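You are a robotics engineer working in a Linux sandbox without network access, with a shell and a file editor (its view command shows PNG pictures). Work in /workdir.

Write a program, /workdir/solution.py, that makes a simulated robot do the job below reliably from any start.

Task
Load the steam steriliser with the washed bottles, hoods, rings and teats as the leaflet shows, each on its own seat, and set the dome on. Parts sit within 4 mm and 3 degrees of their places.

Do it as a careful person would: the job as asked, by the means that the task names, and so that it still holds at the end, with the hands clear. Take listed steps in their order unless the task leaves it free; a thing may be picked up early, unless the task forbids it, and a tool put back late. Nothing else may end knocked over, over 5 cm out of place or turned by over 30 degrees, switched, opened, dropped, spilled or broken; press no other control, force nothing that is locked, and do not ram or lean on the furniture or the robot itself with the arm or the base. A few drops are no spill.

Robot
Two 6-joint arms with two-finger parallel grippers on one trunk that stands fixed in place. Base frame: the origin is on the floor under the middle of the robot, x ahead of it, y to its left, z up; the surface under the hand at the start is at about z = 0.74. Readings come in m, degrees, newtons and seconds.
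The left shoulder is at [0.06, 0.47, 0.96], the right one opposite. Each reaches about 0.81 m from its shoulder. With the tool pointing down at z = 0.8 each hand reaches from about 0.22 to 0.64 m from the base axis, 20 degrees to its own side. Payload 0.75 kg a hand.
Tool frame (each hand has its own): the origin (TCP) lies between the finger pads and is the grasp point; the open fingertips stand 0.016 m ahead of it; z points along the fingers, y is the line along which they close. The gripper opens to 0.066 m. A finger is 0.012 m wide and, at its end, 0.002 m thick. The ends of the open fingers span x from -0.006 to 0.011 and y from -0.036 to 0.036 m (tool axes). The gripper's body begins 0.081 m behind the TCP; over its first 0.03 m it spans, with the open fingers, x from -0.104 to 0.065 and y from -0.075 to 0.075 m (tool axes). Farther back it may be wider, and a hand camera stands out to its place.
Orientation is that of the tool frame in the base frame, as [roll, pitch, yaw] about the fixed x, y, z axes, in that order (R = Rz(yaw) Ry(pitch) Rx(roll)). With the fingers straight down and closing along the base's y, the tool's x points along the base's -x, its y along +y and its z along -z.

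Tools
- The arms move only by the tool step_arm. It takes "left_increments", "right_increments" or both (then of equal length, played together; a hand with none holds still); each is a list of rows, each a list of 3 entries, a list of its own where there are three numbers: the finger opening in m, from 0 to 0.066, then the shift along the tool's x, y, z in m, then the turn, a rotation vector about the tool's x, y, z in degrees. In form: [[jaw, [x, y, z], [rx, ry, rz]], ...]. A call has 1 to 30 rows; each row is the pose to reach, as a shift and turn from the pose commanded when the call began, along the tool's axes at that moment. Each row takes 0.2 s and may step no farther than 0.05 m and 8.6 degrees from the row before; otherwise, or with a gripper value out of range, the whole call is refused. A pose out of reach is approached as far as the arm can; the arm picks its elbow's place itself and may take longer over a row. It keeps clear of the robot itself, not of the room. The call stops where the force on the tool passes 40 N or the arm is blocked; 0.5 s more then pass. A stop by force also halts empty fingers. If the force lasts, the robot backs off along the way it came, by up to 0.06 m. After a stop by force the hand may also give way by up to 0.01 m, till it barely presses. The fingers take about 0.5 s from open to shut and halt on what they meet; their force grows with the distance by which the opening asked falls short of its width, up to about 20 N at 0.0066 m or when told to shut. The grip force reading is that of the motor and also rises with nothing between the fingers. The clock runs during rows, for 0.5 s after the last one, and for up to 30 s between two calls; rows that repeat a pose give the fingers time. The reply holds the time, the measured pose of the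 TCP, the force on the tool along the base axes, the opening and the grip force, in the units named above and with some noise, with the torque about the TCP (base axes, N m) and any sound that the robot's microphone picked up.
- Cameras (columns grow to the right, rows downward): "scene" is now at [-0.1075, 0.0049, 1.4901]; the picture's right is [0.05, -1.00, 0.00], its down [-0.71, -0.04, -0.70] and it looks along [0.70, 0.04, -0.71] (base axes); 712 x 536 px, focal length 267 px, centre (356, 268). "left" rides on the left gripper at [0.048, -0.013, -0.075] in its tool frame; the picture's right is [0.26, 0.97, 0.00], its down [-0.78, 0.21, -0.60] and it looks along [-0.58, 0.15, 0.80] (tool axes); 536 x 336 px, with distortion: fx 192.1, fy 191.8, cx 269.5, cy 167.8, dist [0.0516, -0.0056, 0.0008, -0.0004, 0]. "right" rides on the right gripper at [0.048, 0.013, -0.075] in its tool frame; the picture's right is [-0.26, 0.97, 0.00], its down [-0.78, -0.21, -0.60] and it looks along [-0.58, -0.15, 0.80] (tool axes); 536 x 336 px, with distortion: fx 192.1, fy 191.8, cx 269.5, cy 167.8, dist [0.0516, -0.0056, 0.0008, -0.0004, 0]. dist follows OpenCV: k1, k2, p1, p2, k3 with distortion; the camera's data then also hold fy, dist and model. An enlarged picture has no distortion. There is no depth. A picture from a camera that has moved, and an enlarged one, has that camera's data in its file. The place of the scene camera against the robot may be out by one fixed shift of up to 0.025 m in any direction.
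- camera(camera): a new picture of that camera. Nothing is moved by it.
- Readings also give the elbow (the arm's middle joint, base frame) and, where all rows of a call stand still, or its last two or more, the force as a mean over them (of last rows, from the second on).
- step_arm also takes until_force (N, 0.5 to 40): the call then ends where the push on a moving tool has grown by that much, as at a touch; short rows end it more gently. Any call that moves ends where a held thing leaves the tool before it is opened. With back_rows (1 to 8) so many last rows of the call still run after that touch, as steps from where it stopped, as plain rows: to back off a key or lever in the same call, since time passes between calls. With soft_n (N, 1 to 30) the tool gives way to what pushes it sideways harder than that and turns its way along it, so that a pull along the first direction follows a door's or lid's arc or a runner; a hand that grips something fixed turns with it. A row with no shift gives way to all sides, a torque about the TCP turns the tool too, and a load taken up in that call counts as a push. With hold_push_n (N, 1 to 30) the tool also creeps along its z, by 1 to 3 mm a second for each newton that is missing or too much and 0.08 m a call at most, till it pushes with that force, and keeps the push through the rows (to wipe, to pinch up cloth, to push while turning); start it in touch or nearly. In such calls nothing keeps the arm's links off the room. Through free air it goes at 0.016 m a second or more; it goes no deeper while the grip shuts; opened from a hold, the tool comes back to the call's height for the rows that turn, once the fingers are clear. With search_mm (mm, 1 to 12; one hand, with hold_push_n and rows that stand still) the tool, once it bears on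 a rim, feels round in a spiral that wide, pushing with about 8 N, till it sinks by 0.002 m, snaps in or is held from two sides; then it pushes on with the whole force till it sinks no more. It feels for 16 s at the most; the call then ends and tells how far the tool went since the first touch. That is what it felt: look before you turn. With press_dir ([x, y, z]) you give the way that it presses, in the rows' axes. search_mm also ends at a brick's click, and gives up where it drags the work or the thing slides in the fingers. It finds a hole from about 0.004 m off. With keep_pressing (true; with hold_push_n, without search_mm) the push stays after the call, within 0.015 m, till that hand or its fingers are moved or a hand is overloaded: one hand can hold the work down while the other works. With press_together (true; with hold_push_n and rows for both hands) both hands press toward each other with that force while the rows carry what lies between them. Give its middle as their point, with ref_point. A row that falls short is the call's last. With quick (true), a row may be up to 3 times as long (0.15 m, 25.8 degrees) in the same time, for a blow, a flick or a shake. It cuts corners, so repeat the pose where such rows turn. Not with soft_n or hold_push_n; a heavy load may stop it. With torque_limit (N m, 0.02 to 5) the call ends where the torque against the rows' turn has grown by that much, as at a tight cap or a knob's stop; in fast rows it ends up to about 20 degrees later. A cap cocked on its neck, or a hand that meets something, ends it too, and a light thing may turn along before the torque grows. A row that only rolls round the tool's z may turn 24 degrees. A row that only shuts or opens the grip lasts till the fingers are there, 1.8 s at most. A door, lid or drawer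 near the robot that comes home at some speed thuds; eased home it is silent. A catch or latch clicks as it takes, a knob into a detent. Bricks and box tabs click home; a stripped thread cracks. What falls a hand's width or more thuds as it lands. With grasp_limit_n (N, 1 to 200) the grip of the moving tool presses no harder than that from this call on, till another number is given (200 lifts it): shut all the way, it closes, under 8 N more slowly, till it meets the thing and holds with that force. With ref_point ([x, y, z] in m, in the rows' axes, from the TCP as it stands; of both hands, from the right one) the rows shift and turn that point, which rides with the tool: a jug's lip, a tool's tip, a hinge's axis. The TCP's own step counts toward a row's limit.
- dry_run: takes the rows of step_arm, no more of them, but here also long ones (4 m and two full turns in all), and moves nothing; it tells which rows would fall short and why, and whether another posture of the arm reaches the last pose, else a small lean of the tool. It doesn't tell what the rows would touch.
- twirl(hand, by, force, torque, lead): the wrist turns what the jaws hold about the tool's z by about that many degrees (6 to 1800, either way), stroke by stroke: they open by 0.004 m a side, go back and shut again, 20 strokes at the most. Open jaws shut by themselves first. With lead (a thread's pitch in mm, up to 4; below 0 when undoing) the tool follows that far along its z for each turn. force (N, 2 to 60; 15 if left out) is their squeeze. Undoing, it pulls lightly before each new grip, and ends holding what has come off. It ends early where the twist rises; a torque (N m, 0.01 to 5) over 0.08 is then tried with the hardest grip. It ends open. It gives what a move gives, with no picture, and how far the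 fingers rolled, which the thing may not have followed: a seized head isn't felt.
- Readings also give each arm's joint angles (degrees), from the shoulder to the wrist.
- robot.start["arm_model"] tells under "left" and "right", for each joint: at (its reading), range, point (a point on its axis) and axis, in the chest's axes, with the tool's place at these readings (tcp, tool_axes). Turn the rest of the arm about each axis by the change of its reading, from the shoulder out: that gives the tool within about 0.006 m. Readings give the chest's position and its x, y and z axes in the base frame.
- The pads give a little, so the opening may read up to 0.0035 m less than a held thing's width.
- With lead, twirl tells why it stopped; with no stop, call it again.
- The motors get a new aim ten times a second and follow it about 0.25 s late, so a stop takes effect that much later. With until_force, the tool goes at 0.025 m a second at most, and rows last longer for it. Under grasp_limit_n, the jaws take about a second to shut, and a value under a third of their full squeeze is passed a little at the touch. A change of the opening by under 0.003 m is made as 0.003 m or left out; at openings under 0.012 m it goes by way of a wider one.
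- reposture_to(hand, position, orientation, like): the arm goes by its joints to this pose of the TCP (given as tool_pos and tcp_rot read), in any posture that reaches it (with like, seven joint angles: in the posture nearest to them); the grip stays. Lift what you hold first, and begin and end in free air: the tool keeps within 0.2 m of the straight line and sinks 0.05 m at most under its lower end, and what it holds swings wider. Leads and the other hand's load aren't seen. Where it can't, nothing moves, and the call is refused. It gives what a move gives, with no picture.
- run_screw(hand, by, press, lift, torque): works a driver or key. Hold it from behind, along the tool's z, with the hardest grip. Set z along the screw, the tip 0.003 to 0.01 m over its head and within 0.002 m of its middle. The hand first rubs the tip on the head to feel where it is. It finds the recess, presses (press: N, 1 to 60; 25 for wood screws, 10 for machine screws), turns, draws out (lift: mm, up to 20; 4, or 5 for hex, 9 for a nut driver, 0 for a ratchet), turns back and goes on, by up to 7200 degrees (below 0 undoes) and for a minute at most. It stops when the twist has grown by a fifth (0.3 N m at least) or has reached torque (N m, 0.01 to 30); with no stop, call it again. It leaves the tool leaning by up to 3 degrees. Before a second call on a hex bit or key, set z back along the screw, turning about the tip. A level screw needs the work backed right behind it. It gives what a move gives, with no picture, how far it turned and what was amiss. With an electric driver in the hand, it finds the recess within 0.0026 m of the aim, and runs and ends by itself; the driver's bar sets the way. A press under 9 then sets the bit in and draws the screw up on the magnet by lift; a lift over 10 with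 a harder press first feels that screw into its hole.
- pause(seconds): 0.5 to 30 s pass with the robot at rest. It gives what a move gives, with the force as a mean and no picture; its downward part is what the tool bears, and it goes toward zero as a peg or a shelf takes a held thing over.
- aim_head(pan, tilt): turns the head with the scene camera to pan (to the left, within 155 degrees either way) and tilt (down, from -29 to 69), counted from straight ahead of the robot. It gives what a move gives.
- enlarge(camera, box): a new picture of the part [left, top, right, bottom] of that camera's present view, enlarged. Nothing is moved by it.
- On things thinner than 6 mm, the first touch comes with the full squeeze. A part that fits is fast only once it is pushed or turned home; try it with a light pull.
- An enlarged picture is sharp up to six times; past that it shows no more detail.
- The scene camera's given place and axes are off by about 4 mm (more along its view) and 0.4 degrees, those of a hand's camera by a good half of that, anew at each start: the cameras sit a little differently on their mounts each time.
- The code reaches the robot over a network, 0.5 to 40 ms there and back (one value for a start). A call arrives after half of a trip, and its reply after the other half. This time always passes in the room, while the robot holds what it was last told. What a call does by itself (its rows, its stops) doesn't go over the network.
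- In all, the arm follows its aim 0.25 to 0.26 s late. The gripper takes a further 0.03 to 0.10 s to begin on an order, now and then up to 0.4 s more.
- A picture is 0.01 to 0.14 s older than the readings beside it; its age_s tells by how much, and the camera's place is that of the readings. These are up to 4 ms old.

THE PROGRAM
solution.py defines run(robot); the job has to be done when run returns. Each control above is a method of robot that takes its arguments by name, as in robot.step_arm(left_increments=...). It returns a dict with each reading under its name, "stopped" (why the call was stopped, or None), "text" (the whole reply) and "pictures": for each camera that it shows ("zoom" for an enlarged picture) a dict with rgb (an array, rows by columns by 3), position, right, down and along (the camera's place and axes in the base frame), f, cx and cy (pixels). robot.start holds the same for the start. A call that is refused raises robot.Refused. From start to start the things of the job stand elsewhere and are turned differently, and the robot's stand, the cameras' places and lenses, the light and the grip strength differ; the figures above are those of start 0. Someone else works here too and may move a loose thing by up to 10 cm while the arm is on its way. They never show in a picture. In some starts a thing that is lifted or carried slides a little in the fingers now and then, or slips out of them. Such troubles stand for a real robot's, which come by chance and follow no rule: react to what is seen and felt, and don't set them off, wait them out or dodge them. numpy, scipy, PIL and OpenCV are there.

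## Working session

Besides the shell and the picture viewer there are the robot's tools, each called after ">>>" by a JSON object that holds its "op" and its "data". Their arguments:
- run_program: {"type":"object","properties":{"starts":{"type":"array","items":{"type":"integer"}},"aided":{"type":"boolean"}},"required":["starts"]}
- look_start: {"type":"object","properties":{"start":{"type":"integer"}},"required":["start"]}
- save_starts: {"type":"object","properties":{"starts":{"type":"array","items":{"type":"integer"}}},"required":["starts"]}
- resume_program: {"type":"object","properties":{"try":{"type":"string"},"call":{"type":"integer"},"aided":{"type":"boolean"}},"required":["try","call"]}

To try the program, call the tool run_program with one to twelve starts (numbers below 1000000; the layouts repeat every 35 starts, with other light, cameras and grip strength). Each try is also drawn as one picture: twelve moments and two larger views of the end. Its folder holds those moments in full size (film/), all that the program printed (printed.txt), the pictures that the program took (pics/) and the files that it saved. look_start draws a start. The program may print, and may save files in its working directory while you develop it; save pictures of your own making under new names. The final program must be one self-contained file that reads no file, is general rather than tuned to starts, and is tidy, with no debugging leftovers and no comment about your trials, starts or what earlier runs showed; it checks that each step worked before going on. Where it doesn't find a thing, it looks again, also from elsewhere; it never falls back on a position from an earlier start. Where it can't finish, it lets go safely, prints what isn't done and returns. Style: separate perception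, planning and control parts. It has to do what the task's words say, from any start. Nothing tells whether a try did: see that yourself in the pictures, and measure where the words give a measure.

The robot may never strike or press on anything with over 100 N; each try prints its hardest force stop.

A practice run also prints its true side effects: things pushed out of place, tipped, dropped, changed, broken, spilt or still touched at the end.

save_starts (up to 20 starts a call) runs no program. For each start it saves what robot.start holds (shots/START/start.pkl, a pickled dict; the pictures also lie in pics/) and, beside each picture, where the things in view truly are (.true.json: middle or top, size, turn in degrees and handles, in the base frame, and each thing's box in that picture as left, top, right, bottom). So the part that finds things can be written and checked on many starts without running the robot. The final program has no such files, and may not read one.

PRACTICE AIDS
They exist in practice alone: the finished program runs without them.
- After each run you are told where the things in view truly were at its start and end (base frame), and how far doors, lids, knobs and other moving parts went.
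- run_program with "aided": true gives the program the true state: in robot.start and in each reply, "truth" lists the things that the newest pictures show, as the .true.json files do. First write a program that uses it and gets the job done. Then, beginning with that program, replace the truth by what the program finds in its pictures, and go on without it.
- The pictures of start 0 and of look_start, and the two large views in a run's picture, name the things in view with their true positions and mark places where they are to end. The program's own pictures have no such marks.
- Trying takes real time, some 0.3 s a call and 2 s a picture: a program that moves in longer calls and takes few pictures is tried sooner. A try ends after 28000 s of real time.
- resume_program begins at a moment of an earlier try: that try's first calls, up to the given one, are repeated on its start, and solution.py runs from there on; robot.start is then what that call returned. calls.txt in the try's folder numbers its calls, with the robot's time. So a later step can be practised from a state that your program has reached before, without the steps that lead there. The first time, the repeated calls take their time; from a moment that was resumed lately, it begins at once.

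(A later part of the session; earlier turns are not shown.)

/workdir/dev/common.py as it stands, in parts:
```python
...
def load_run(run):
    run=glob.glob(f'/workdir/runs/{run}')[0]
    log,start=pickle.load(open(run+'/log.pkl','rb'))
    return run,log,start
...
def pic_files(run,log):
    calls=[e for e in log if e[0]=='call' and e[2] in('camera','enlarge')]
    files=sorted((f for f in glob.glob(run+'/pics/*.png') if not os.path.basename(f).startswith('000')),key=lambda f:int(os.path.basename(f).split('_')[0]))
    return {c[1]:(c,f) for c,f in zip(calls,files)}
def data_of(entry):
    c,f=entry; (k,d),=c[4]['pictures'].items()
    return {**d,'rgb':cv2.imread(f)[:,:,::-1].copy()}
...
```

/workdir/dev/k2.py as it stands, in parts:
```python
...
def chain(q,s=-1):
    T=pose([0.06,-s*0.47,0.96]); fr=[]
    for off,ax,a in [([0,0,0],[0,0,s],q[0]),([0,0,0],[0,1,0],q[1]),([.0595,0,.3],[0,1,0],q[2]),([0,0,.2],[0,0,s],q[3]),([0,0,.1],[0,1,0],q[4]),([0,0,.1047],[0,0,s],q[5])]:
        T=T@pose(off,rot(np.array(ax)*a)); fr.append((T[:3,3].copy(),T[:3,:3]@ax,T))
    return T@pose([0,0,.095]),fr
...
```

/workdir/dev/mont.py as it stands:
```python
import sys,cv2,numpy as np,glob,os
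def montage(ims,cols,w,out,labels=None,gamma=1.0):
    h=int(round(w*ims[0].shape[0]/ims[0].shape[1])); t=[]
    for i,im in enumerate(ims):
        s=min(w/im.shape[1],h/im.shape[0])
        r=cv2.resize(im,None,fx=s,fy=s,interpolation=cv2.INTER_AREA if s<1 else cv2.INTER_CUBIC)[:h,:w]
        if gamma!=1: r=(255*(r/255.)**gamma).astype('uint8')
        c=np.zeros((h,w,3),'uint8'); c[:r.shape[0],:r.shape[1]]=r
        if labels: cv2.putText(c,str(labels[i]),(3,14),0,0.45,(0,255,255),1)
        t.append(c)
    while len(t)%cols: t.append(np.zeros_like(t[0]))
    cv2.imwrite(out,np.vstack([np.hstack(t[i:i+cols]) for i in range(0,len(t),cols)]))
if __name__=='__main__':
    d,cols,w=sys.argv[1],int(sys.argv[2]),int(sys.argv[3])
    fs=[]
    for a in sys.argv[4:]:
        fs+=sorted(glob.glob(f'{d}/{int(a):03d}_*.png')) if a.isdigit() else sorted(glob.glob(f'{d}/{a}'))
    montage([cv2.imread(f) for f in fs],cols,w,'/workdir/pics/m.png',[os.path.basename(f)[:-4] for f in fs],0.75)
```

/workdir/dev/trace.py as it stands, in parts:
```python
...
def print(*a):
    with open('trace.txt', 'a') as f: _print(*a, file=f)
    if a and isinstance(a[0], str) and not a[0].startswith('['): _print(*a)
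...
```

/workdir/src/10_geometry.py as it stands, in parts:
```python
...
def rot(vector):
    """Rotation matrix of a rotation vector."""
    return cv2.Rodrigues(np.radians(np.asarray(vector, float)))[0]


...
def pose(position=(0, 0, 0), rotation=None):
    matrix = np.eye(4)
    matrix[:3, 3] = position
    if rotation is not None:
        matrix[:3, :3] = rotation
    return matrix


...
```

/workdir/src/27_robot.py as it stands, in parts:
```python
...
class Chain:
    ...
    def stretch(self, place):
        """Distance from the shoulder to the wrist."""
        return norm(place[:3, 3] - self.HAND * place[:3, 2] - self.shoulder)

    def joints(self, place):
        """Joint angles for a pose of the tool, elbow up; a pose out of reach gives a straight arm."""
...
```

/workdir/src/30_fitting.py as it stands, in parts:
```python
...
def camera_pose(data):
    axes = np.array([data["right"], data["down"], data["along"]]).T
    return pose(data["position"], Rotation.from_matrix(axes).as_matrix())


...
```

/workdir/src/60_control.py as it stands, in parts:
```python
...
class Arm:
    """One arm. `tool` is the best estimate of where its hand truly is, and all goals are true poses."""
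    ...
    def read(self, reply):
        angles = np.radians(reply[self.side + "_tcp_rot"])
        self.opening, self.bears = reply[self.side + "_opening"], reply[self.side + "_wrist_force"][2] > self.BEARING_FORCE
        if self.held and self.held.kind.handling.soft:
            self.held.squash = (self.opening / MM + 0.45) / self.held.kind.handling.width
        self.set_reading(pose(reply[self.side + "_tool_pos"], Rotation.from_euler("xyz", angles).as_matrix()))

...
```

```bash
cd /workdir; for d in runs/042_start*; do echo "== $d"; grep -E "SETBACK|LET FALL|SUSPECT|BORNE|PLAN|PICK|END|Traceback" $d/trace.txt | cut -c1-130 | grep -v "no way" | uniq -f3; ls $d/s*.jpg | xargs -n1 basename | tr '\n' ' '; done
```

```text
== runs/042_start120
[16 28s] PICK hood left tilt 20 yaws -45 30 (0.444 0.523 0.744) -> (0.411 0.035 0.800)
[48 76s] PICK hood left tilt 20 yaws -40 -120 (0.445 0.449 0.744) -> (0.482 0.107 0.800)
[61 103s] LET FALL hood u 0.68 [0.4696 0.2273 0.9397]
[68 114s] SETBACK the hood is not seen in the hand
[82 123s] SUSPECT hood ('(0.504 0.294 0.752)', 'tilt 42') t 2
[86 134s] BORNE hood False
[88 138s] SUSPECT hood ('(0.769 0.112 0.752)', 'tilt 22') t 1
[92 149s] BORNE hood False
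[94 153s] SUSPECT hood ('(0.536 0.003 0.753)', 'tilt 43') t 2
[98 162s] BORNE hood False
[100 166s] SUSPECT hood ('(0.490 0.286 0.755)', 'tilt 38') t 1
[104 172s] BORNE hood ('(0.481 0.285 0.771)', 'tilt 41')
[104 172s] PICK hood left tilt 20 yaws -50 -120 (0.445 0.375 0.744) -> (0.482 0.107 0.800)
[106 179s] SETBACK a loose thing is not seen where it was, and may be in the way
[119 183s] PICK hood left tilt 20 yaws -50 -120 (0.445 0.375 0.744) -> (0.482 0.107 0.800)
[163 238s] PICK hood left tilt 20 yaws -5 0 (0.439 0.307 0.744) -> (0.339 0.106 0.800)
[190 278s] PLAN None t 1
[254 299s] PICK bottle left tilt 20 yaws -45 -30 (0.527 0.523 0.744) -> (0.461 0.056 0.800)
[290 362s] PICK bottle left tilt 20 yaws -45 -5 (0.527 0.449 0.744) -> (0.360 0.056 0.800)
[303 387s] LET FALL bottle u 0.80 [0.4011 0.1499 0.9346]
[310 399s] SETBACK the bottle is not seen in the hand
[324 407s] SUSPECT bottle ('(0.283 0.190 0.766)', 'tilt 86') t 9
[328 425s] BORNE bottle ('(0.284 0.190 0.764)', 'tilt 86')
[328 425s] PICK bottle left tilt 20 yaws -70 -5 (0.527 0.375 0.744) -> (0.360 0.056 0.800)
[361 473s] PICK bottle left tilt 20 yaws 0 -85 (0.528 0.302 0.744) -> (0.461 0.157 0.800)
[363 480s] SETBACK a loose thing is not seen where it was, and may be in the way
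[376 485s] PICK bottle left tilt 20 yaws 0 -85 (0.528 0.302 0.744) -> (0.461 0.157 0.800)
[407 527s] PLAN None t 2
END [456 535s] real 926
s014.jpg s082.jpg s119.jpg s206.jpg s218.jpg s230.jpg s242.jpg s254.jpg s324.jpg s376.jpg s420.jpg s432.jpg s444.jpg s456.jpg == runs/042_start121
[12 28s] PICK hood left tilt 50 yaws -55 0 (0.455 0.469 0.744) -> (0.423 -0.019 0.800)
[42 75s] PICK hood left tilt 44 yaws -40 -95 (0.455 0.395 0.744) -> (0.493 0.053 0.800)
[55 103s] LET FALL hood u 1.16 [0.4958 0.0578 0.9394]
[62 112s] SETBACK the hood is not seen in the hand
[73 121s] SUSPECT hood None t 2
[75 130s] SUSPECT hood ('(0.634 0.084 0.752)', 'tilt 40') t 1
[79 141s] BORNE hood False
[81 145s] SUSPECT hood ('(0.542 -0.070 0.752)', 'tilt 38') t 1
[88 168s] BORNE hood False
[91 180s] SUSPECT hood ('(0.591 0.107 0.754)', 'tilt 34') t 1
[95 187s] BORNE hood False
[97 193s] SUSPECT hood ('(0.469 0.706 0.752)', 'tilt 36') t 1
[101 199s] BORNE hood False
[103 204s] SUSPECT hood ('(0.229 0.709 0.751)', 'tilt 36') t 1
[104 209s] SETBACK the left arm was stopped: stopped in row 17 (left hand): the force on the tool passed its limit at 52 N (the re
[113 213s] PLAN tilts 36 -> 0 t 1
[113 213s] PICK hood left tilt 56 yaws 119 -90 (0.229 0.709 0.751) -> (0.494 0.053 0.800)
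[117 221s] SETBACK the hood is not where it was
[126 227s] PLAN tilts 36 -> 0 t 1
[126 227s] PICK hood left tilt 56 yaws 119 -90 (0.229 0.709 0.751) -> (0.494 0.053 0.800)
[130 235s] SETBACK the hood is not where it was
[139 241s] PLAN tilts 36 -> 0 t 1
[139 241s] PICK hood left tilt 56 yaws 119 -90 (0.229 0.709 0.751) -> (0.494 0.053 0.800)
[143 249s] SETBACK the hood is not where it was
[152 255s] PICK bottle left tilt 30 yaws -40 -30 (0.537 0.469 0.744) -> (0.473 0.002 0.800)
[185 298s] PICK bottle left tilt 30 yaws -40 -10 (0.538 0.395 0.744) -> (0.372 0.002 0.800)
[198 325s] LET FALL bottle u 1.19 [0.3647 0.     0.9317]
[205 335s] SETBACK the bottle is not seen in the hand
[216 344s] PICK bottle left tilt 20 yaws -50 -85 (0.538 0.321 0.744) -> (0.473 0.103 0.800)
[251 388s] PICK bottle left tilt 20 yaws -30 -45 (0.539 0.247 0.744) -> (0.371 0.103 0.800)
[264 409s] LET FALL bottle u 1.11 [0.37   0.1015 0.9356]
[271 419s] SETBACK the bottle is not seen in the hand
END [281 427s] real 584
s010.jpg s073.jpg s113.jpg s126.jpg s139.jpg s152.jpg s216.jpg s281.jpg == runs/042_start122
[12 28s] PICK hood left tilt 56 yaws -80 -1 (0.433 0.467 0.744) -> (0.388 -0.022 0.800)
[47 80s] PICK hood left tilt 20 yaws -50 -120 (0.437 0.393 0.744) -> (0.460 0.049 0.800)
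[60 106s] LET FALL hood u 0.69 [0.455  0.1713 0.9416]
[67 117s] SETBACK the hood is not seen in the hand
[78 126s] SUSPECT hood ('(0.499 0.232 0.749)', 'tilt 11') t 2
[82 137s] BORNE hood False
[84 141s] SUSPECT hood ('(0.589 -0.142 0.741)', 'tilt 20') t 1
[91 163s] BORNE hood False
[94 176s] SUSPECT hood ('(0.493 0.232 0.749)', 'tilt 16') t 1
[98 182s] BORNE hood False
[100 185s] SUSPECT hood ('(0.482 0.214 0.752)', 'tilt 22') t 1
[104 190s] BORNE hood ('(0.479 0.218 0.754)', 'tilt 26')
[104 190s] PLAN tilts 26 -> 0 t 1
[104 190s] PICK hood left tilt 50 yaws -3 -91 (0.479 0.218 0.754) -> (0.460 0.049 0.800)
[106 194s] SETBACK a loose thing is not seen where it was, and may be in the way
[115 200s] PLAN tilts 26 -> 0 t 1
[115 200s] PICK hood left tilt 50 yaws -3 -91 (0.479 0.218 0.754) -> (0.460 0.049 0.800)
[124 215s] SETBACK the hood is not where it was
[134 223s] PLAN tilts 27 -> 0 t 1
[134 223s] PICK hood left tilt 50 yaws 3 -91 (0.480 0.223 0.755) -> (0.460 0.049 0.800)
[145 241s] SETBACK the hood is not where it was
[155 248s] PLAN tilts 26 -> 0 t 1
[155 248s] PICK hood left tilt 50 yaws 2 -91 (0.480 0.227 0.755) -> (0.460 0.049 0.800)
[165 265s] SETBACK the hood is not where it was
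[174 272s] PICK bottle left tilt 20 yaws -40 -31 (0.515 0.471 0.744) -> (0.439 -0.002 0.800)
[209 318s] PICK bottle left tilt 20 yaws -45 -6 (0.519 0.397 0.744) -> (0.338 -0.001 0.800)
[215 330s] SETBACK a loose thing is not seen where it was, and may be in the way
[224 335s] PICK bottle left tilt 20 yaws -45 -6 (0.519 0.396 0.744) -> (0.338 -0.001 0.800)
[238 360s] LET FALL bottle u 0.70 [0.3994 0.1308 0.9342]
[245 371s] SETBACK the bottle is not seen in the hand
[256 380s] SUSPECT bottle ('(0.444 0.169 0.769)', 'tilt 89') t 10
[260 400s] BORNE bottle ('(0.447 0.170 0.766)', 'tilt 89')
[260 400s] PICK bottle left tilt 20 yaws -45 -6 (0.522 0.322 0.744) -> (0.338 -0.001 0.800)
[291 444s] PICK bottle left tilt 20 yaws -60 -85 (0.527 0.249 0.744) -> (0.440 0.099 0.800)
[319 480s] PLAN None t 1
END [352 488s] real 741
s010.jpg s078.jpg s115.jpg s134.jpg s155.jpg s174.jpg s224.jpg s256.jpg s328.jpg s336.jpg s344.jpg s352.jpg == runs/042_start123
[12 27s] PICK hood left tilt 10 yaws -40 70 (0.405 0.506 0.744) -> (0.360 0.022 0.800)
[41 73s] PICK hood left tilt 20 yaws -45 -160 (0.405 0.432 0.744) -> (0.431 0.094 0.800)
[55 101s] LET FALL hood u 0.69 [0.4232 0.2176 0.9375]
[62 112s] SETBACK the hood is not seen in the hand
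[73 122s] SUSPECT hood ('(0.457 0.269 0.743)', 'tilt 21') t 2
[77 133s] BORNE hood False
[79 137s] SUSPECT hood ('(0.529 -0.052 0.755)', 'tilt 22') t 1
[86 158s] BORNE hood False
[89 171s] SUSPECT hood ('(0.489 0.010 0.753)', 'tilt 45') t 1
[93 178s] BORNE hood False
[95 183s] SUSPECT hood ('(0.618 -0.035 0.752)', 'tilt 22') t 1
[101 202s] BORNE hood False
[104 213s] SUSPECT hood ('(0.439 0.264 0.751)', 'tilt 29') t 1
[108 219s] BORNE hood ('(0.446 0.263 0.759)', 'tilt 38')
[108 219s] PICK hood left tilt 20 yaws -55 -160 (0.404 0.358 0.744) -> (0.431 0.094 0.800)
[110 226s] SETBACK a loose thing is not seen where it was, and may be in the way
[119 231s] SUSPECT hood ('(0.766 0.605 0.751)', 'tilt 39') t 3
[124 246s] BORNE hood False
[126 252s] SUSPECT hood ('(0.529 -0.052 0.755)', 'tilt 22') t 1
[131 267s] BORNE hood False
[134 280s] SUSPECT hood ('(0.488 0.009 0.753)', 'tilt 46') t 1
[138 287s] BORNE hood False
[140 292s] SUSPECT hood ('(0.610 0.001 0.753)', 'tilt 25') t 1
[144 298s] BORNE hood False
[146 304s] SUSPECT hood ('(0.448 0.260 0.755)', 'tilt 38') t 1
[150 309s] BORNE hood ('(0.446 0.263 0.759)', 'tilt 38')
[150 309s] PICK hood left tilt 20 yaws -55 -160 (0.404 0.358 0.744) -> (0.431 0.094 0.800)
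[152 317s] SETBACK a loose thing is not seen where it was, and may be in the way
[161 321s] SUSPECT hood ('(0.766 0.596 0.751)', 'tilt 38') t 2
[166 336s] BORNE hood False
[168 343s] SUSPECT hood ('(0.529 -0.052 0.754)', 'tilt 23') t 1
[173 358s] BORNE hood False
[176 370s] SUSPECT hood ('(0.488 0.009 0.753)', 'tilt 45') t 2
[180 378s] BORNE hood False
[182 382s] SUSPECT hood ('(0.654 0.132 0.752)', 'tilt 21') t 1
[186 389s] BORNE hood False
[188 393s] SUSPECT hood ('(0.447 0.261 0.757)', 'tilt 37') t 1
[192 399s] BORNE hood ('(0.446 0.263 0.759)', 'tilt 38')
[192 399s] PICK hood left tilt 20 yaws -55 -160 (0.404 0.358 0.744) -> (0.431 0.094 0.800)
[194 407s] SETBACK a loose thing is not seen where it was, and may be in the way
[203 412s] SUSPECT hood ('(0.445 0.250 0.752)', 'tilt 26') t 2
[207 423s] BORNE hood False
[209 427s] SUSPECT hood ('(0.529 -0.052 0.755)', 'tilt 22') t 1
[214 442s] BORNE hood False
[217 455s] SUSPECT hood ('(0.462 -0.019 0.753)', 'tilt 47') t 1
[222 471s] BORNE hood False
[225 483s] SUSPECT hood ('(0.660 0.127 0.751)', 'tilt 17') t 1
[229 490s] BORNE hood False
[231 494s] SUSPECT hood ('(0.442 0.262 0.750)', 'tilt 30') t 1
[235 500s] BORNE hood ('(0.446 0.263 0.758)', 'tilt 38')
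[235 500s] PICK hood left tilt 20 yaws -55 -160 (0.404 0.358 0.744) -> (0.431 0.094 0.800)
[237 508s] SETBACK a loose thing is not seen where it was, and may be in the way
[246 513s] PICK bottle left tilt 10 yaws -60 -30 (0.486 0.357 0.744) -> (0.410 0.043 0.800)
[280 558s] PICK bottle left tilt 20 yaws 5 -5 (0.487 0.284 0.744) -> (0.309 0.043 0.800)
[293 580s] LET FALL bottle u 0.72 [0.3607 0.1156 0.9333]
[300 591s] SETBACK the bottle is not seen in the hand
[310 599s] SUSPECT bottle ('(0.374 0.362 0.772)', 'tilt 89') t 9
[314 616s] BORNE bottle ('(0.376 0.364 0.769)', 'tilt 89')
[314 616s] PLAN tilts 89 -> 0 t 1
[314 616s] PICK bottle left tilt 59 yaws -13 -15 (0.376 0.364 0.769) -> (0.310 0.043 0.800)
[348 663s] PICK bottle left tilt 20 yaws -50 -85 (0.487 0.506 0.744) -> (0.410 0.144 0.800)
[355 675s] SETBACK a loose thing is not seen where it was, and may be in the way
[364 680s] PICK bottle left tilt 20 yaws -50 -85 (0.487 0.506 0.744) -> (0.411 0.144 0.800)
[401 725s] PICK bottle left tilt 20 yaws -10 -45 (0.487 0.431 0.744) -> (0.310 0.144 0.800)
[417 749s] LET FALL bottle u 0.61 [0.3841 0.2665 0.9006]
[424 761s] SETBACK the bottle is not seen in the hand
[434 768s] SUSPECT bottle ('(0.356 0.258 0.770)', 'tilt 90') t 8
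[438 785s] BORNE bottle ('(0.356 0.259 0.770)', 'tilt 90')
[438 785s] PLAN tilts 90 -> 90 t 6
[438 785s] PICK bottle left tilt 90 yaws 89 180 (0.356 0.259 0.770) -> (0.425 0.509 0.770)
[466 830s] PLAN tilts 90 -> 0 t 1
[466 830s] PICK bottle left tilt 59 yaws 91 -75 (0.425 0.507 0.771) -> (0.310 0.144 0.800)
END [507 880s] real 1223
s010.jpg s073.jpg s119.jpg s161.jpg s203.jpg s246.jpg s310.jpg s364.jpg s434.jpg s507.jpg 
```

```bash
cd /workdir && python3 - <<'EOF'
import cv2,numpy as np,pickle
fs=['042_start120/b104.jpg','042_start121/b095.jpg','042_start122/b104.jpg','042_start123/b108.jpg']
ims=[cv2.imread('/workdir/runs/'+f) for f in fs]
cv2.imwrite('/workdir/pics/m1.png',np.vstack([np.hstack(ims[:2]),np.hstack(ims[2:])]))
fs=['042_start120/s420.jpg','042_start121/s073.jpg','042_start122/s328.jpg','042_start123/s073.jpg']
ims=[cv2.imread('/workdir/runs/'+f)[250:900,750:1650] for f in fs]
cv2.imwrite('/workdir/pics/m2.png',np.vstack([np.hstack(ims[:2]),np.hstack(ims[2:])]))
EOF
```

```text
(no output)
```

View /workdir/pics/m1.png

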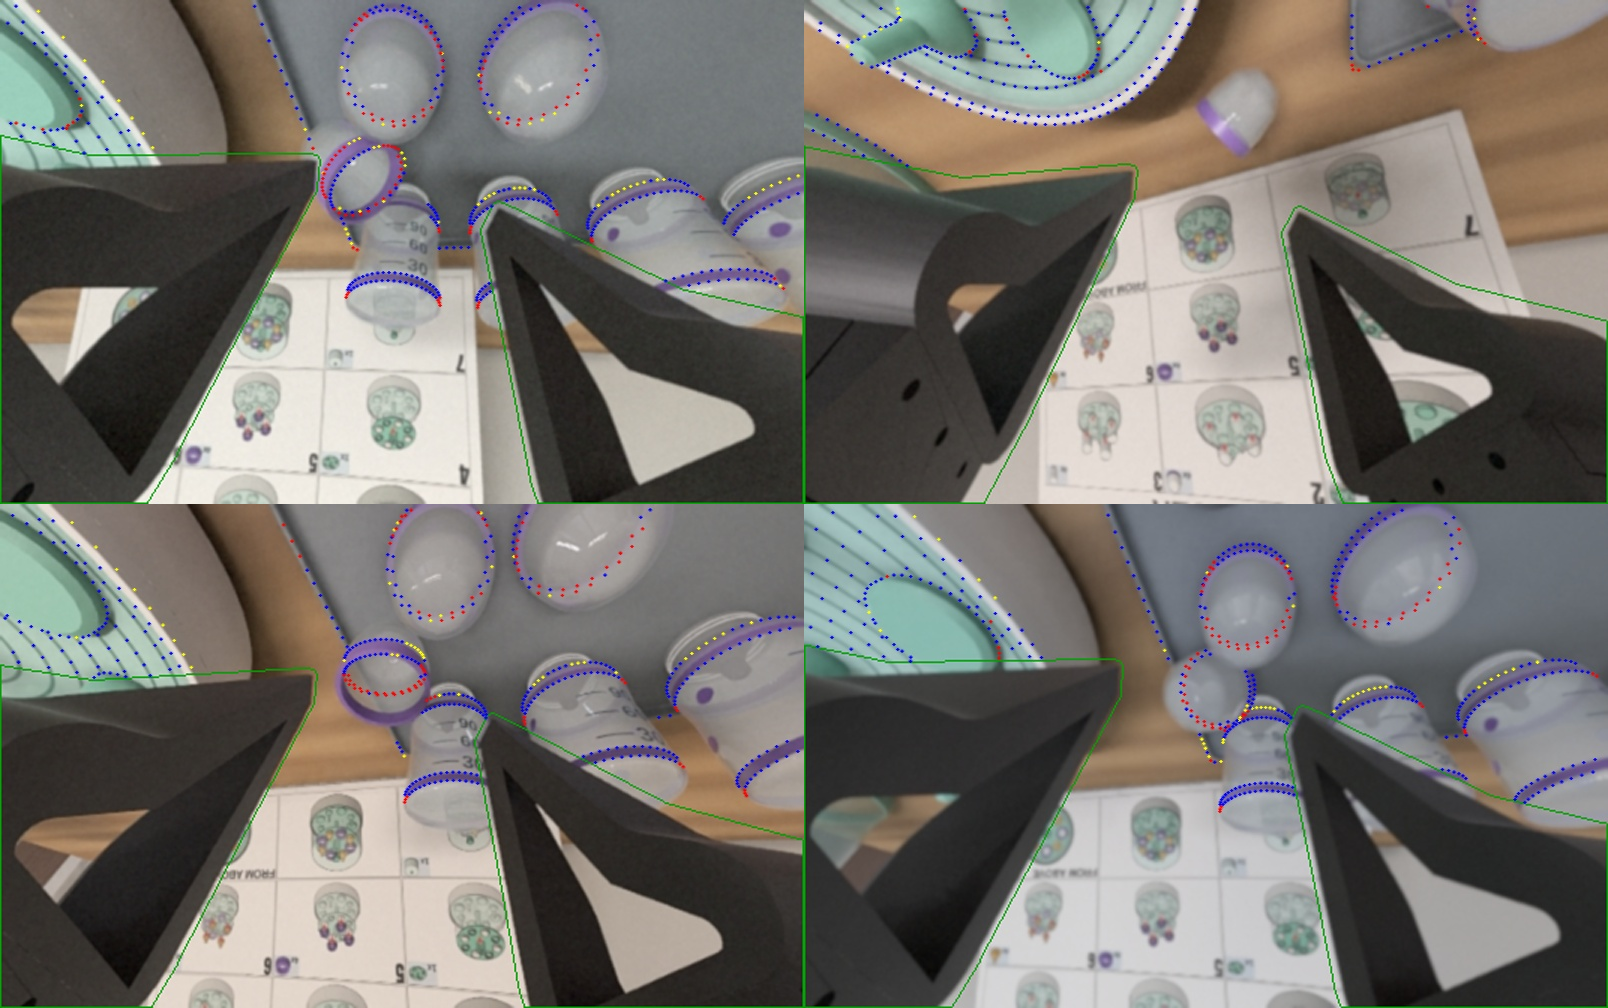

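View /workdir/pics/m2.png

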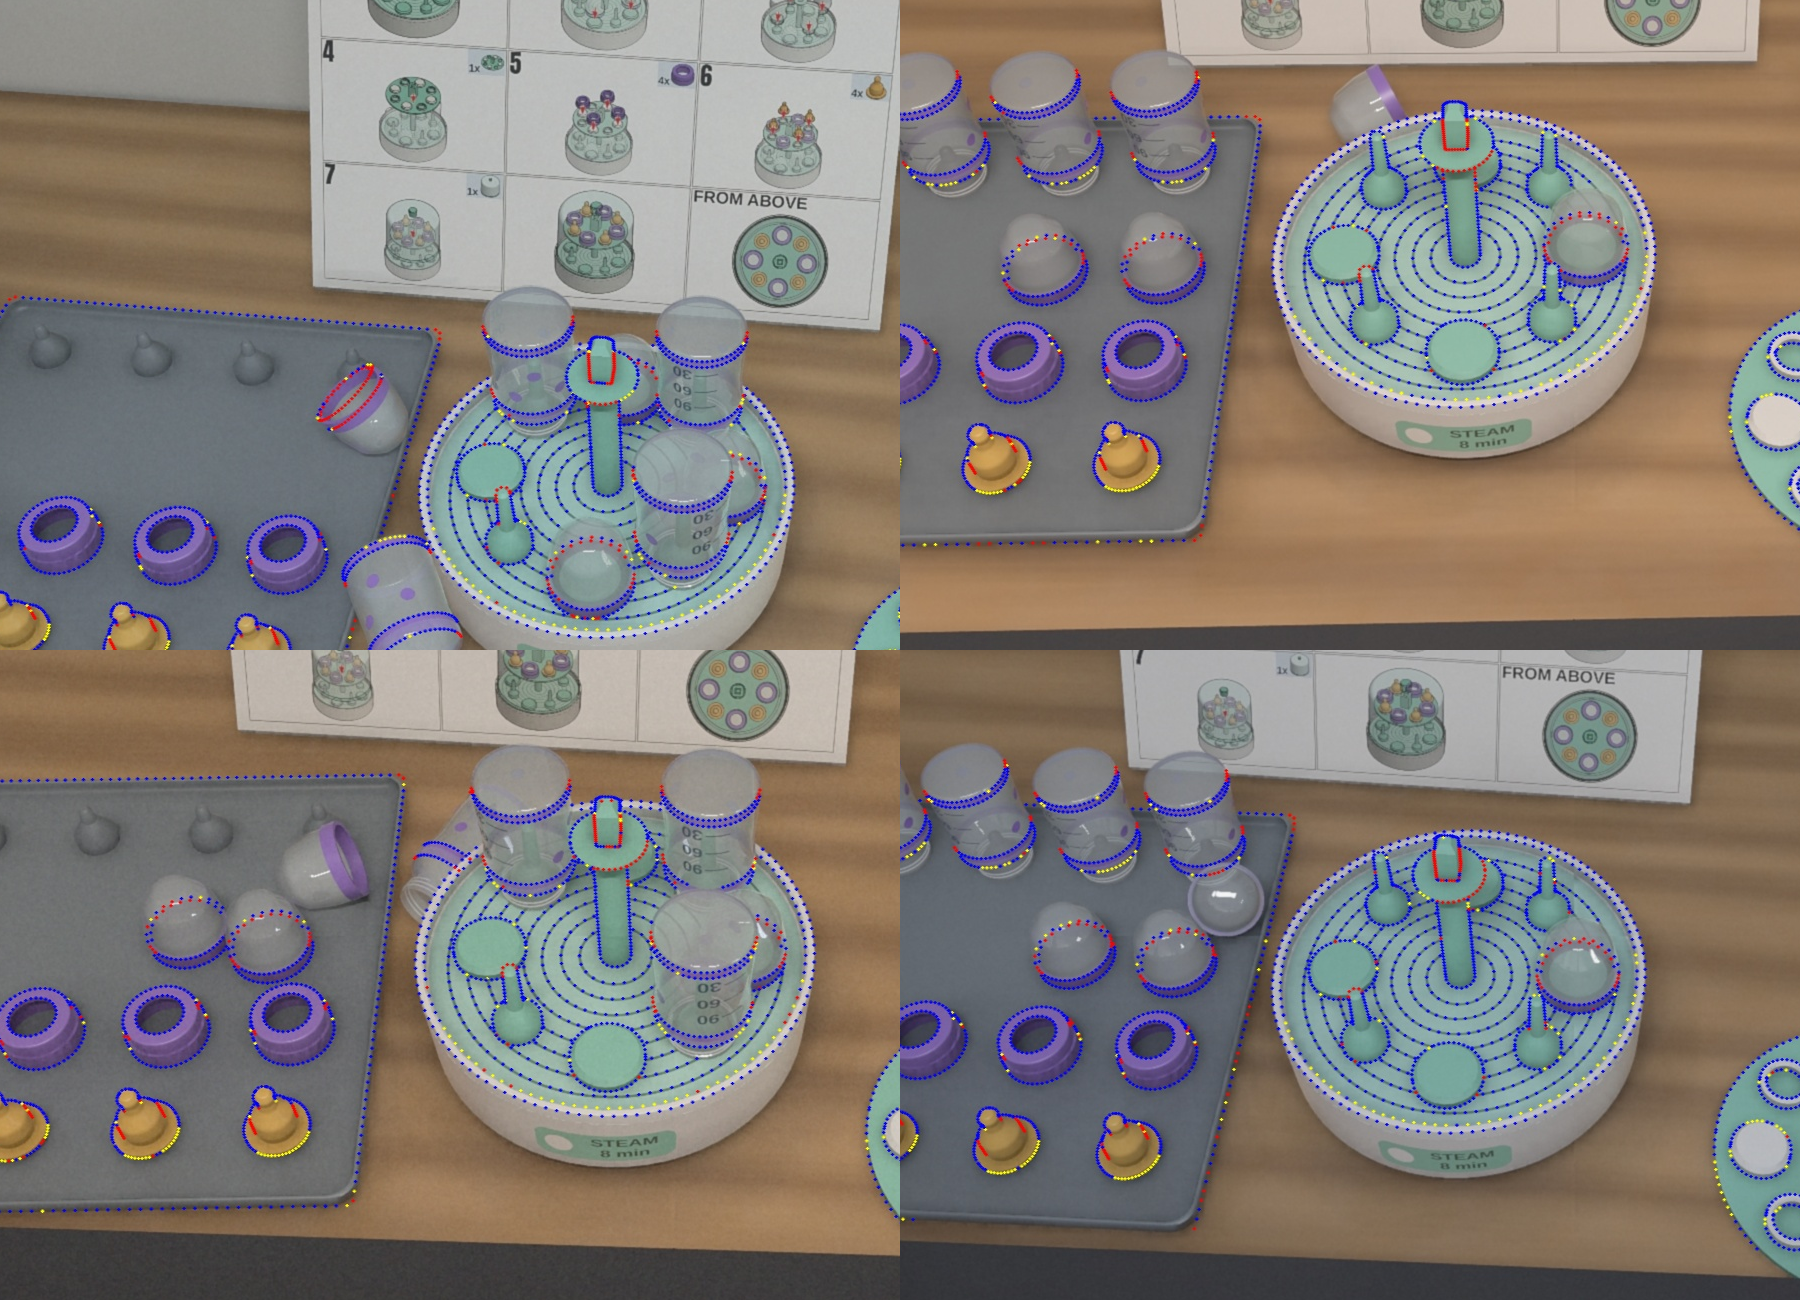

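```bash
cd /workdir && grep -B5 -A3 "104 209s\] SETBACK" runs/042_start121/trace.txt | cut -c1-220; python3 - <<'EOF'
import pickle,numpy as np
log,start=pickle.load(open('/workdir/runs/042_start121/log.pkl','rb'))
for e in log:
    if e[0]=='call' and e[1] in (102,104,105): print(e[1],e[2],{k:v for k,v in e[4].items() if k.startswith('left') and k not in('left_opening','left_finger_force')})
EOF
ls runs/042_start121/film | head -20
```

```text
[101 199s]   orient l False sup 0.00 n 0 chi 0.0 (0.0 0.0 0.0 0.0 0.0 0.0) sd (1.6 1.5 1.3 0.3 0.3 0.3)
[101 199s] BORNE hood False
[102 204s]   travel l True sigma 1.4 left (-1.6 -5.4 0.0 -0.6 0.6 -0.7)
[103 204s]   orient l True sup 0.86 n 637 chi 1.1 (-0.8 -0.1 0.3 0.2 -0.0 -0.1) sd (0.2 0.4 0.4 0.1 0.1 0.1)
[103 204s] SUSPECT hood ('(0.229 0.709 0.751)', 'tilt 36') t 1
[104 209s] SETBACK the left arm was stopped: stopped in row 17 (left hand): the force on the tool passed its limit at 52 N (the readings are from after the stop); the commanded pose is now the measured one
Setback: the left arm was stopped: stopped in row 17 (left hand): the force on the tool passed its limit at 52 N (the readings are from after the stop); the commanded pose is now the measured one.
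[105 213s]   travel l True sigma 2.1 left (4.3 -3.6 1.1 -1.6 -1.0 -0.6)
[113 213s] SURVEY 20 ste 0.87/0.87 0.0|tra 0.86/0.59 0.1|dom 0.96/0.96 0.0|rac 0.85/0.85 0.0|rin 0.90/0.90 0.0|rin 0.91/0.91 0.0|rin 0.92/0.92 0.0|rin 0.94/0.94 0.0|tea 0.59/0.64 0.0|tea 0.74/0.74 0.0|tea 0.68/0.67 0.0|t
102 step_arm {'left_tool_pos': [0.2575, 0.4514, 0.8803], 'left_tcp_rot': [-178.3, 2.9, 177.2], 'left_wrist_force': [4.5, 0.1, -1.7], 'left_torque': [0.03, -0.14, -0.03], 'left_joint angles': [3.7, -20.7, 0.0, 148.1, 2.2, 49.7, -0.6], 'left_elbow': [0.0101, 0.473, 1.2621], "left joints allow a turn about the tool's z of": [170.0, -170.0]}
104 step_arm {'left_tool_pos': [0.2272, 0.6324, 0.8672], 'left_tcp_rot': [-176.4, 13.7, -128.3], 'left_wrist_force': [0.8, 0.7, 1.8], 'left_torque': [-0.13, 0.04, 0.03], 'left_joint angles': [-46.1, -18.0, 0.0, 150.6, 4.2, 33.7, 1.8], 'left_elbow': [0.035, 0.4438, 1.2639], "left joints allow a turn about the tool's z of": [170.0, -170.0]}
105 step_arm {'left_tool_pos': [0.2545, 0.5529, 1.0979], 'left_tcp_rot': [180.0, 2.1, -179.0], 'left_wrist_force': [-2.0, 0.2, -3.3], 'left_torque': [-0.06, -0.12, 0.02], 'left_joint angles': [-23.8, -28.6, 0.0, 109.9, 0.8, 96.9, -22.8], 'left_elbow': [-0.0239, 0.4329, 1.252], "left joints allow a turn about the tool's z of": [150.0, -190.0]}
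00_0s.png
01_28s.png
02_55s.png
03_73s.png
04_97s.png
05_130s.png
06_166s.png
07_209s.png
08_248s.png
09_293s.png
10_372s.png
11_427s.png
```

View /workdir/runs/042_start121/film.png

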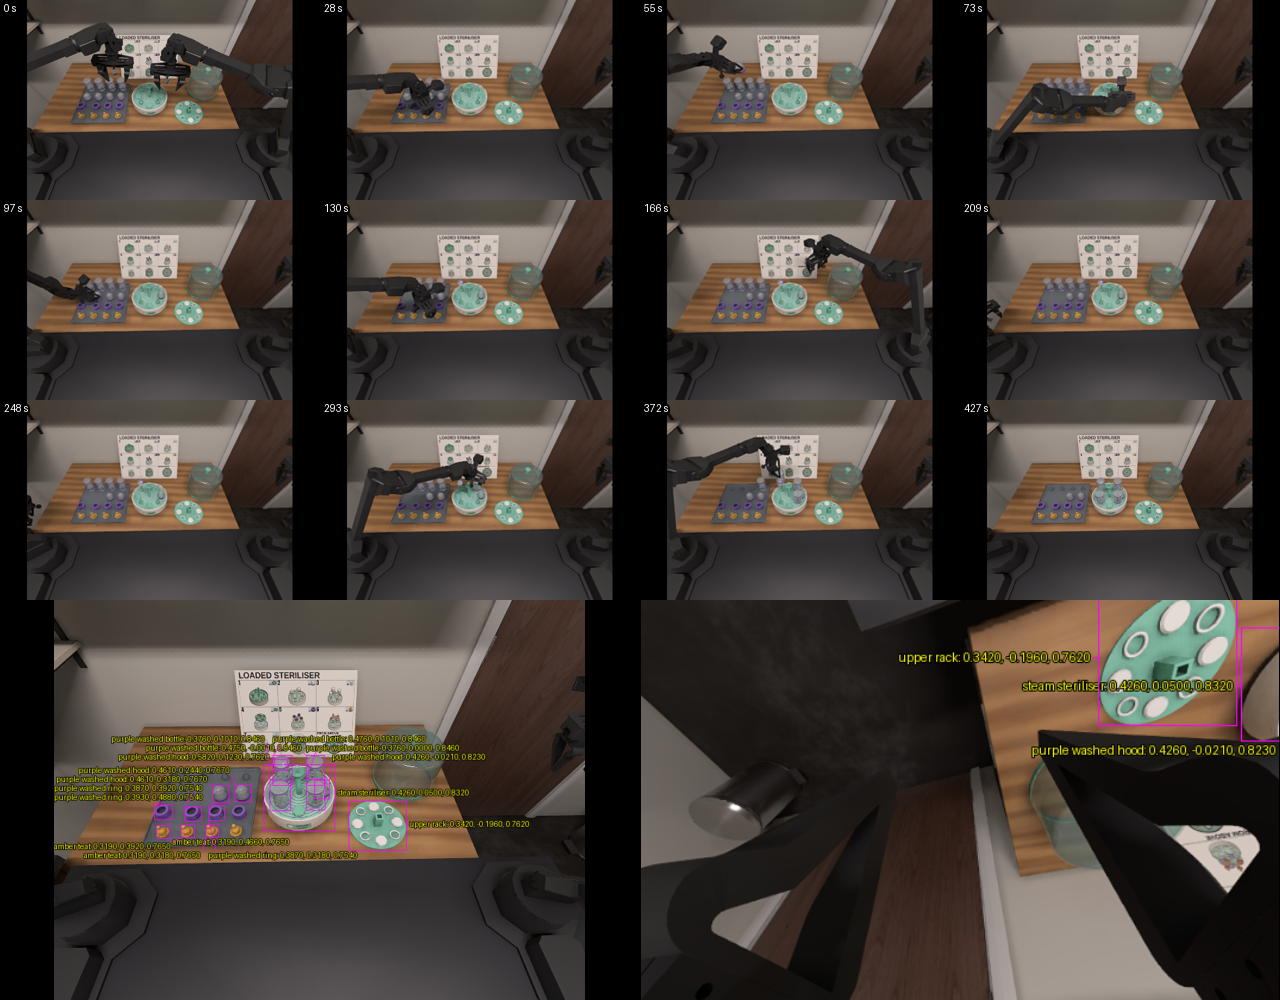

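```bash
cd /workdir && cat > dev/o8.py <<'EOF'
exec(open('/workdir/dev/common.py').read())
run,log,start=load_run('042_start121'); P=pic_files(run,log)
calls={e[1]:e for e in log if e[0]=='call'}
r=calls[102][4]; T=pose(r['left_tool_pos'],Rotation.from_euler('xyz',np.radians(r['left_tcp_rot'])).as_matrix())
class R: pass
R.start=start; arm=Arm(R,'left')
rows=calls[104][3]['left_increments']; print(len(rows), calls[104][4]['text'][:600])
for i,row in enumerate(rows):
    p=T@pose(row[1],rot(row[2])); print(i+1,p[:3,3].round(3),arm.chain.joints(p).round(0),round(arm.chain.stretch(p),3))
print(arm.chain.limits)
ims=[data_of(P[n])['rgb'][:,:,::-1] for n in (103,115,117)]
f=cv2.imread(run+'/film/07_209s.png'); print(f.shape)
cv2.imwrite('pics/m1.png',np.vstack([np.hstack(ims[:2]),np.hstack([ims[2],cv2.resize(f,(536,336))])]))
EOF
python3 dev/o8.py
```

```text
19 clock: 208.7
left_tool_pos: [0.2272, 0.6324, 0.8672]
left_tcp_rot: [-176.4, 13.7, -128.3]
left_wrist_force: [0.8, 0.7, 1.8]
left_torque: [-0.13, 0.04, 0.03]
left_opening: 0.0608
left_finger_force: 0.1
left_joint angles: [-46.1, -18.0, 0.0, 150.6, 4.2, 33.7, 1.8]
left_elbow: [0.035, 0.4438, 1.2639]
right_tool_pos: [0.2501, -0.5064, 1.0954]
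right_tcp_rot: [179.8, -2.0, -175.3]
right_wrist_force: [0.7, -0.9, -0.1]
right_torque: [0.04, 0.06, -0.06]
right_opening: 0.066
right_finger_force: 0.1
right_joint angles: [-10.5, -29.6, 0.0, 111.0, -0.4, 100.6, -15.4]
right_elbow: [-0.035, -0.452, 1.2499]
l
1 [0.259 0.461 0.88 ] [  2. -21. 149.   1.  49.  -0.] 0.221
2 [0.256 0.472 0.88 ] [ -1. -22. 149.   1.  48.  -0.] 0.217
3 [0.252 0.483 0.886] [ -4. -24. 149.   1.  50.  -0.] 0.216
4 [0.255 0.489 0.91 ] [ -6. -28. 146.   0.  56.  -0.] 0.231
5 [0.253 0.496 0.93 ] [ -8. -30. 144.   0.  61.  -1.] 0.243
6 [0.246 0.517 0.928] [-14. -32. 145.  -0.  60.  -1.] 0.236
7 [0.241 0.539 0.929] [-21. -32. 146.  -0.  59.  -2.] 0.235
8 [0.236 0.56  0.929] [-27. -32. 146.  -0.  57.  -3.] 0.234
9 [0.235 0.564 0.907] [-28. -30. 149.  -0.  51.  -2.] 0.22
10 [0.234 0.568 0.886] [-29. -26. 151.  -0.  45.  -2.] 0.207
11 [0.233 0.572 0.866] [-30. -22. 154.  -0.  39.  -2.] 0.195
12 [0.233 0.594 0.867] [-36. -21. 153.   1.  36.  -3.] 0.2
13 [0.228 0.617 0.867] [-42. -20. 152.   1.  34.  -3.] 0.204
14 [0.222 0.639 0.867] [-47. -18. 151.   2.  33.  -3.] 0.209
15 [0.217 0.66  0.867] [-51. -16. 149.   2.  31.  -2.] 0.216
16 [0.213 0.677 0.867] [-55. -14. 148.   3.  30.  -1.] 0.222
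17 [0.21  0.688 0.867] [-56. -13. 147.   3.  29.  -1.] 0.227
18 [0.208 0.693 0.867] [-57. -13. 147.   3.  28.  -0.] 0.229
19 [0.208 0.693 0.867] [-57. -13. 147.   3.  28.  -0.] 0.229
[[-175.  175.]
 [-104.   70.]
 [   2.  178.]
 [-175.  175.]
 [-105.  126.]
 [-175.  175.]]
(400, 640, 3)
```

View /workdir/pics/m1.png

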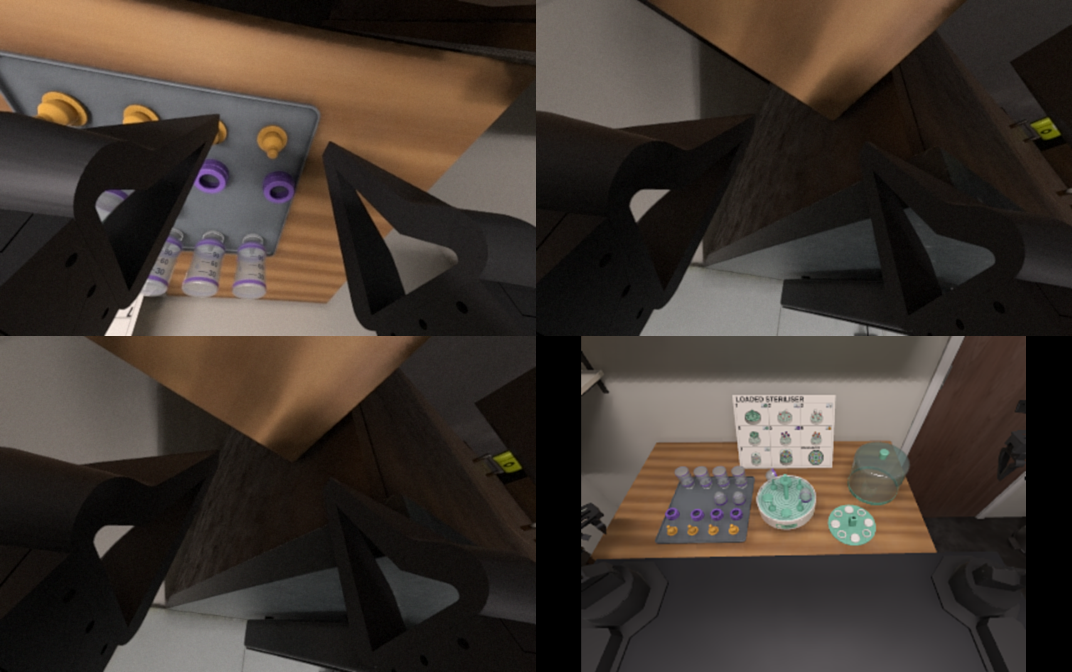

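```bash
cd /workdir && cat > dev/o9.py <<'EOF'
exec(open('/workdir/dev/common.py').read())
run,log,start=load_run('042_start121'); P=pic_files(run,log)
def back(d,px,z):
    K=np.array([[d['f'],0,d['cx']],[0,d.get('fy',d['f']),d['cy']],[0,0,1]])
    u=cv2.undistortPoints(np.array([[px]],float),K,np.array(d.get('dist',np.zeros(5)),float))[0,0]
    C=camera_pose(d); r=C[:3,:3]@[*u,1]; return (C[:3,3]+r*(z-C[2,3])/r[2]).round(3)
d=data_of(P[115]); print('cam',np.round(d['position'],3),'corner',back(d,(300,120),.74))
for z in (.8,.85,.9,.92): print(z,back(d,(169,262),z),back(d,(320,195),z))
d=data_of(P[103]); print('table corners',back(d,(533,67),.74),back(d,(326,303),.74))
s=start['pictures']['scene']; cv2.imwrite('pics/m1.png',cv2.resize((255*(s['rgb'][:,:,::-1]/255)**.6).astype('uint8'),None,fx=2,fy=2))
EOF
python3 dev/o9.py; ls shots | tr '\n' ' '
```

```text
cam [0.29  0.617 0.894] corner [0.208 0.711 0.74 ]
0.8 [0.142 1.396 0.8  ] [0.165 0.725 0.8  ]
0.85 [0.221 0.98  0.85 ] [0.232 0.667 0.85 ]
0.9 [0.3   0.564 0.9  ] [0.298 0.61  0.9  ]
0.92 [0.331 0.398 0.92 ] [0.325 0.587 0.92 ]
table corners [0.204 0.679 0.74 ] [0.851 0.745 0.74 ]
0 1 10 11 12 13 14 15 16 17 18 19 2 20 21 22 23 24 25 3 4 5 6 7 8 9 
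```

View /workdir/pics/m1.png

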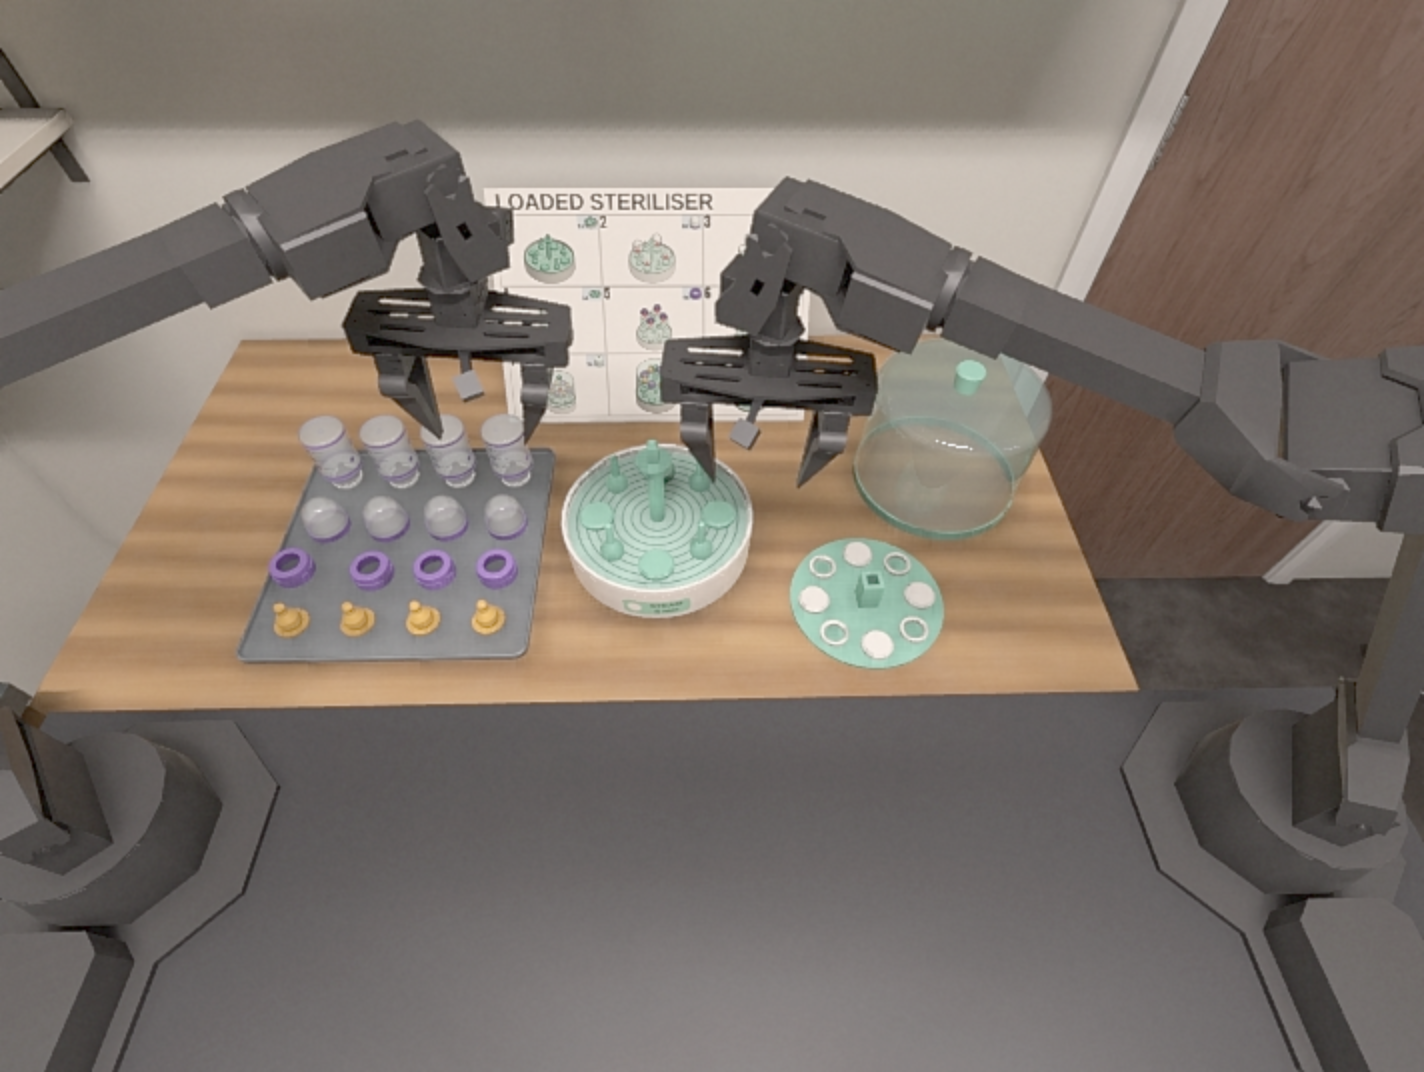

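```bash
cd /workdir && cat > solution.py <<'EOF'
import cv2, numpy as np
def run(robot):
    ims = []
    for pan in (70, -70):
        robot.aim_head(pan=pan, tilt=35)
        d = robot.camera(camera='scene')['pictures']['scene']
        im = cv2.resize((255 * (d['rgb'][:, :, ::-1] / 255) ** .5).astype('uint8'), None, fx=1.4, fy=1.4)
        for p in [(0.215, 0.67, 0.867), (0.135, 0.69, 0.95), (0.265, 0.74, 0.99), (0.06, 0.47, 0.96), (0.18, 0.75, 0.82)]:
            v = np.array(p) * [1, np.sign(pan), 1] - d['position']; z = v @ d['along']
            cv2.circle(im, (int(1.4 * (d['cx'] + d['f'] * (v @ d['right']) / z)), int(1.4 * (d['cy'] + d['f'] * (v @ d['down']) / z))), 4, (0, 0, 255), -1)
        ims.append(im)
    cv2.imwrite('sides.png', np.hstack(ims))
EOF
```

```text
(no output)
```

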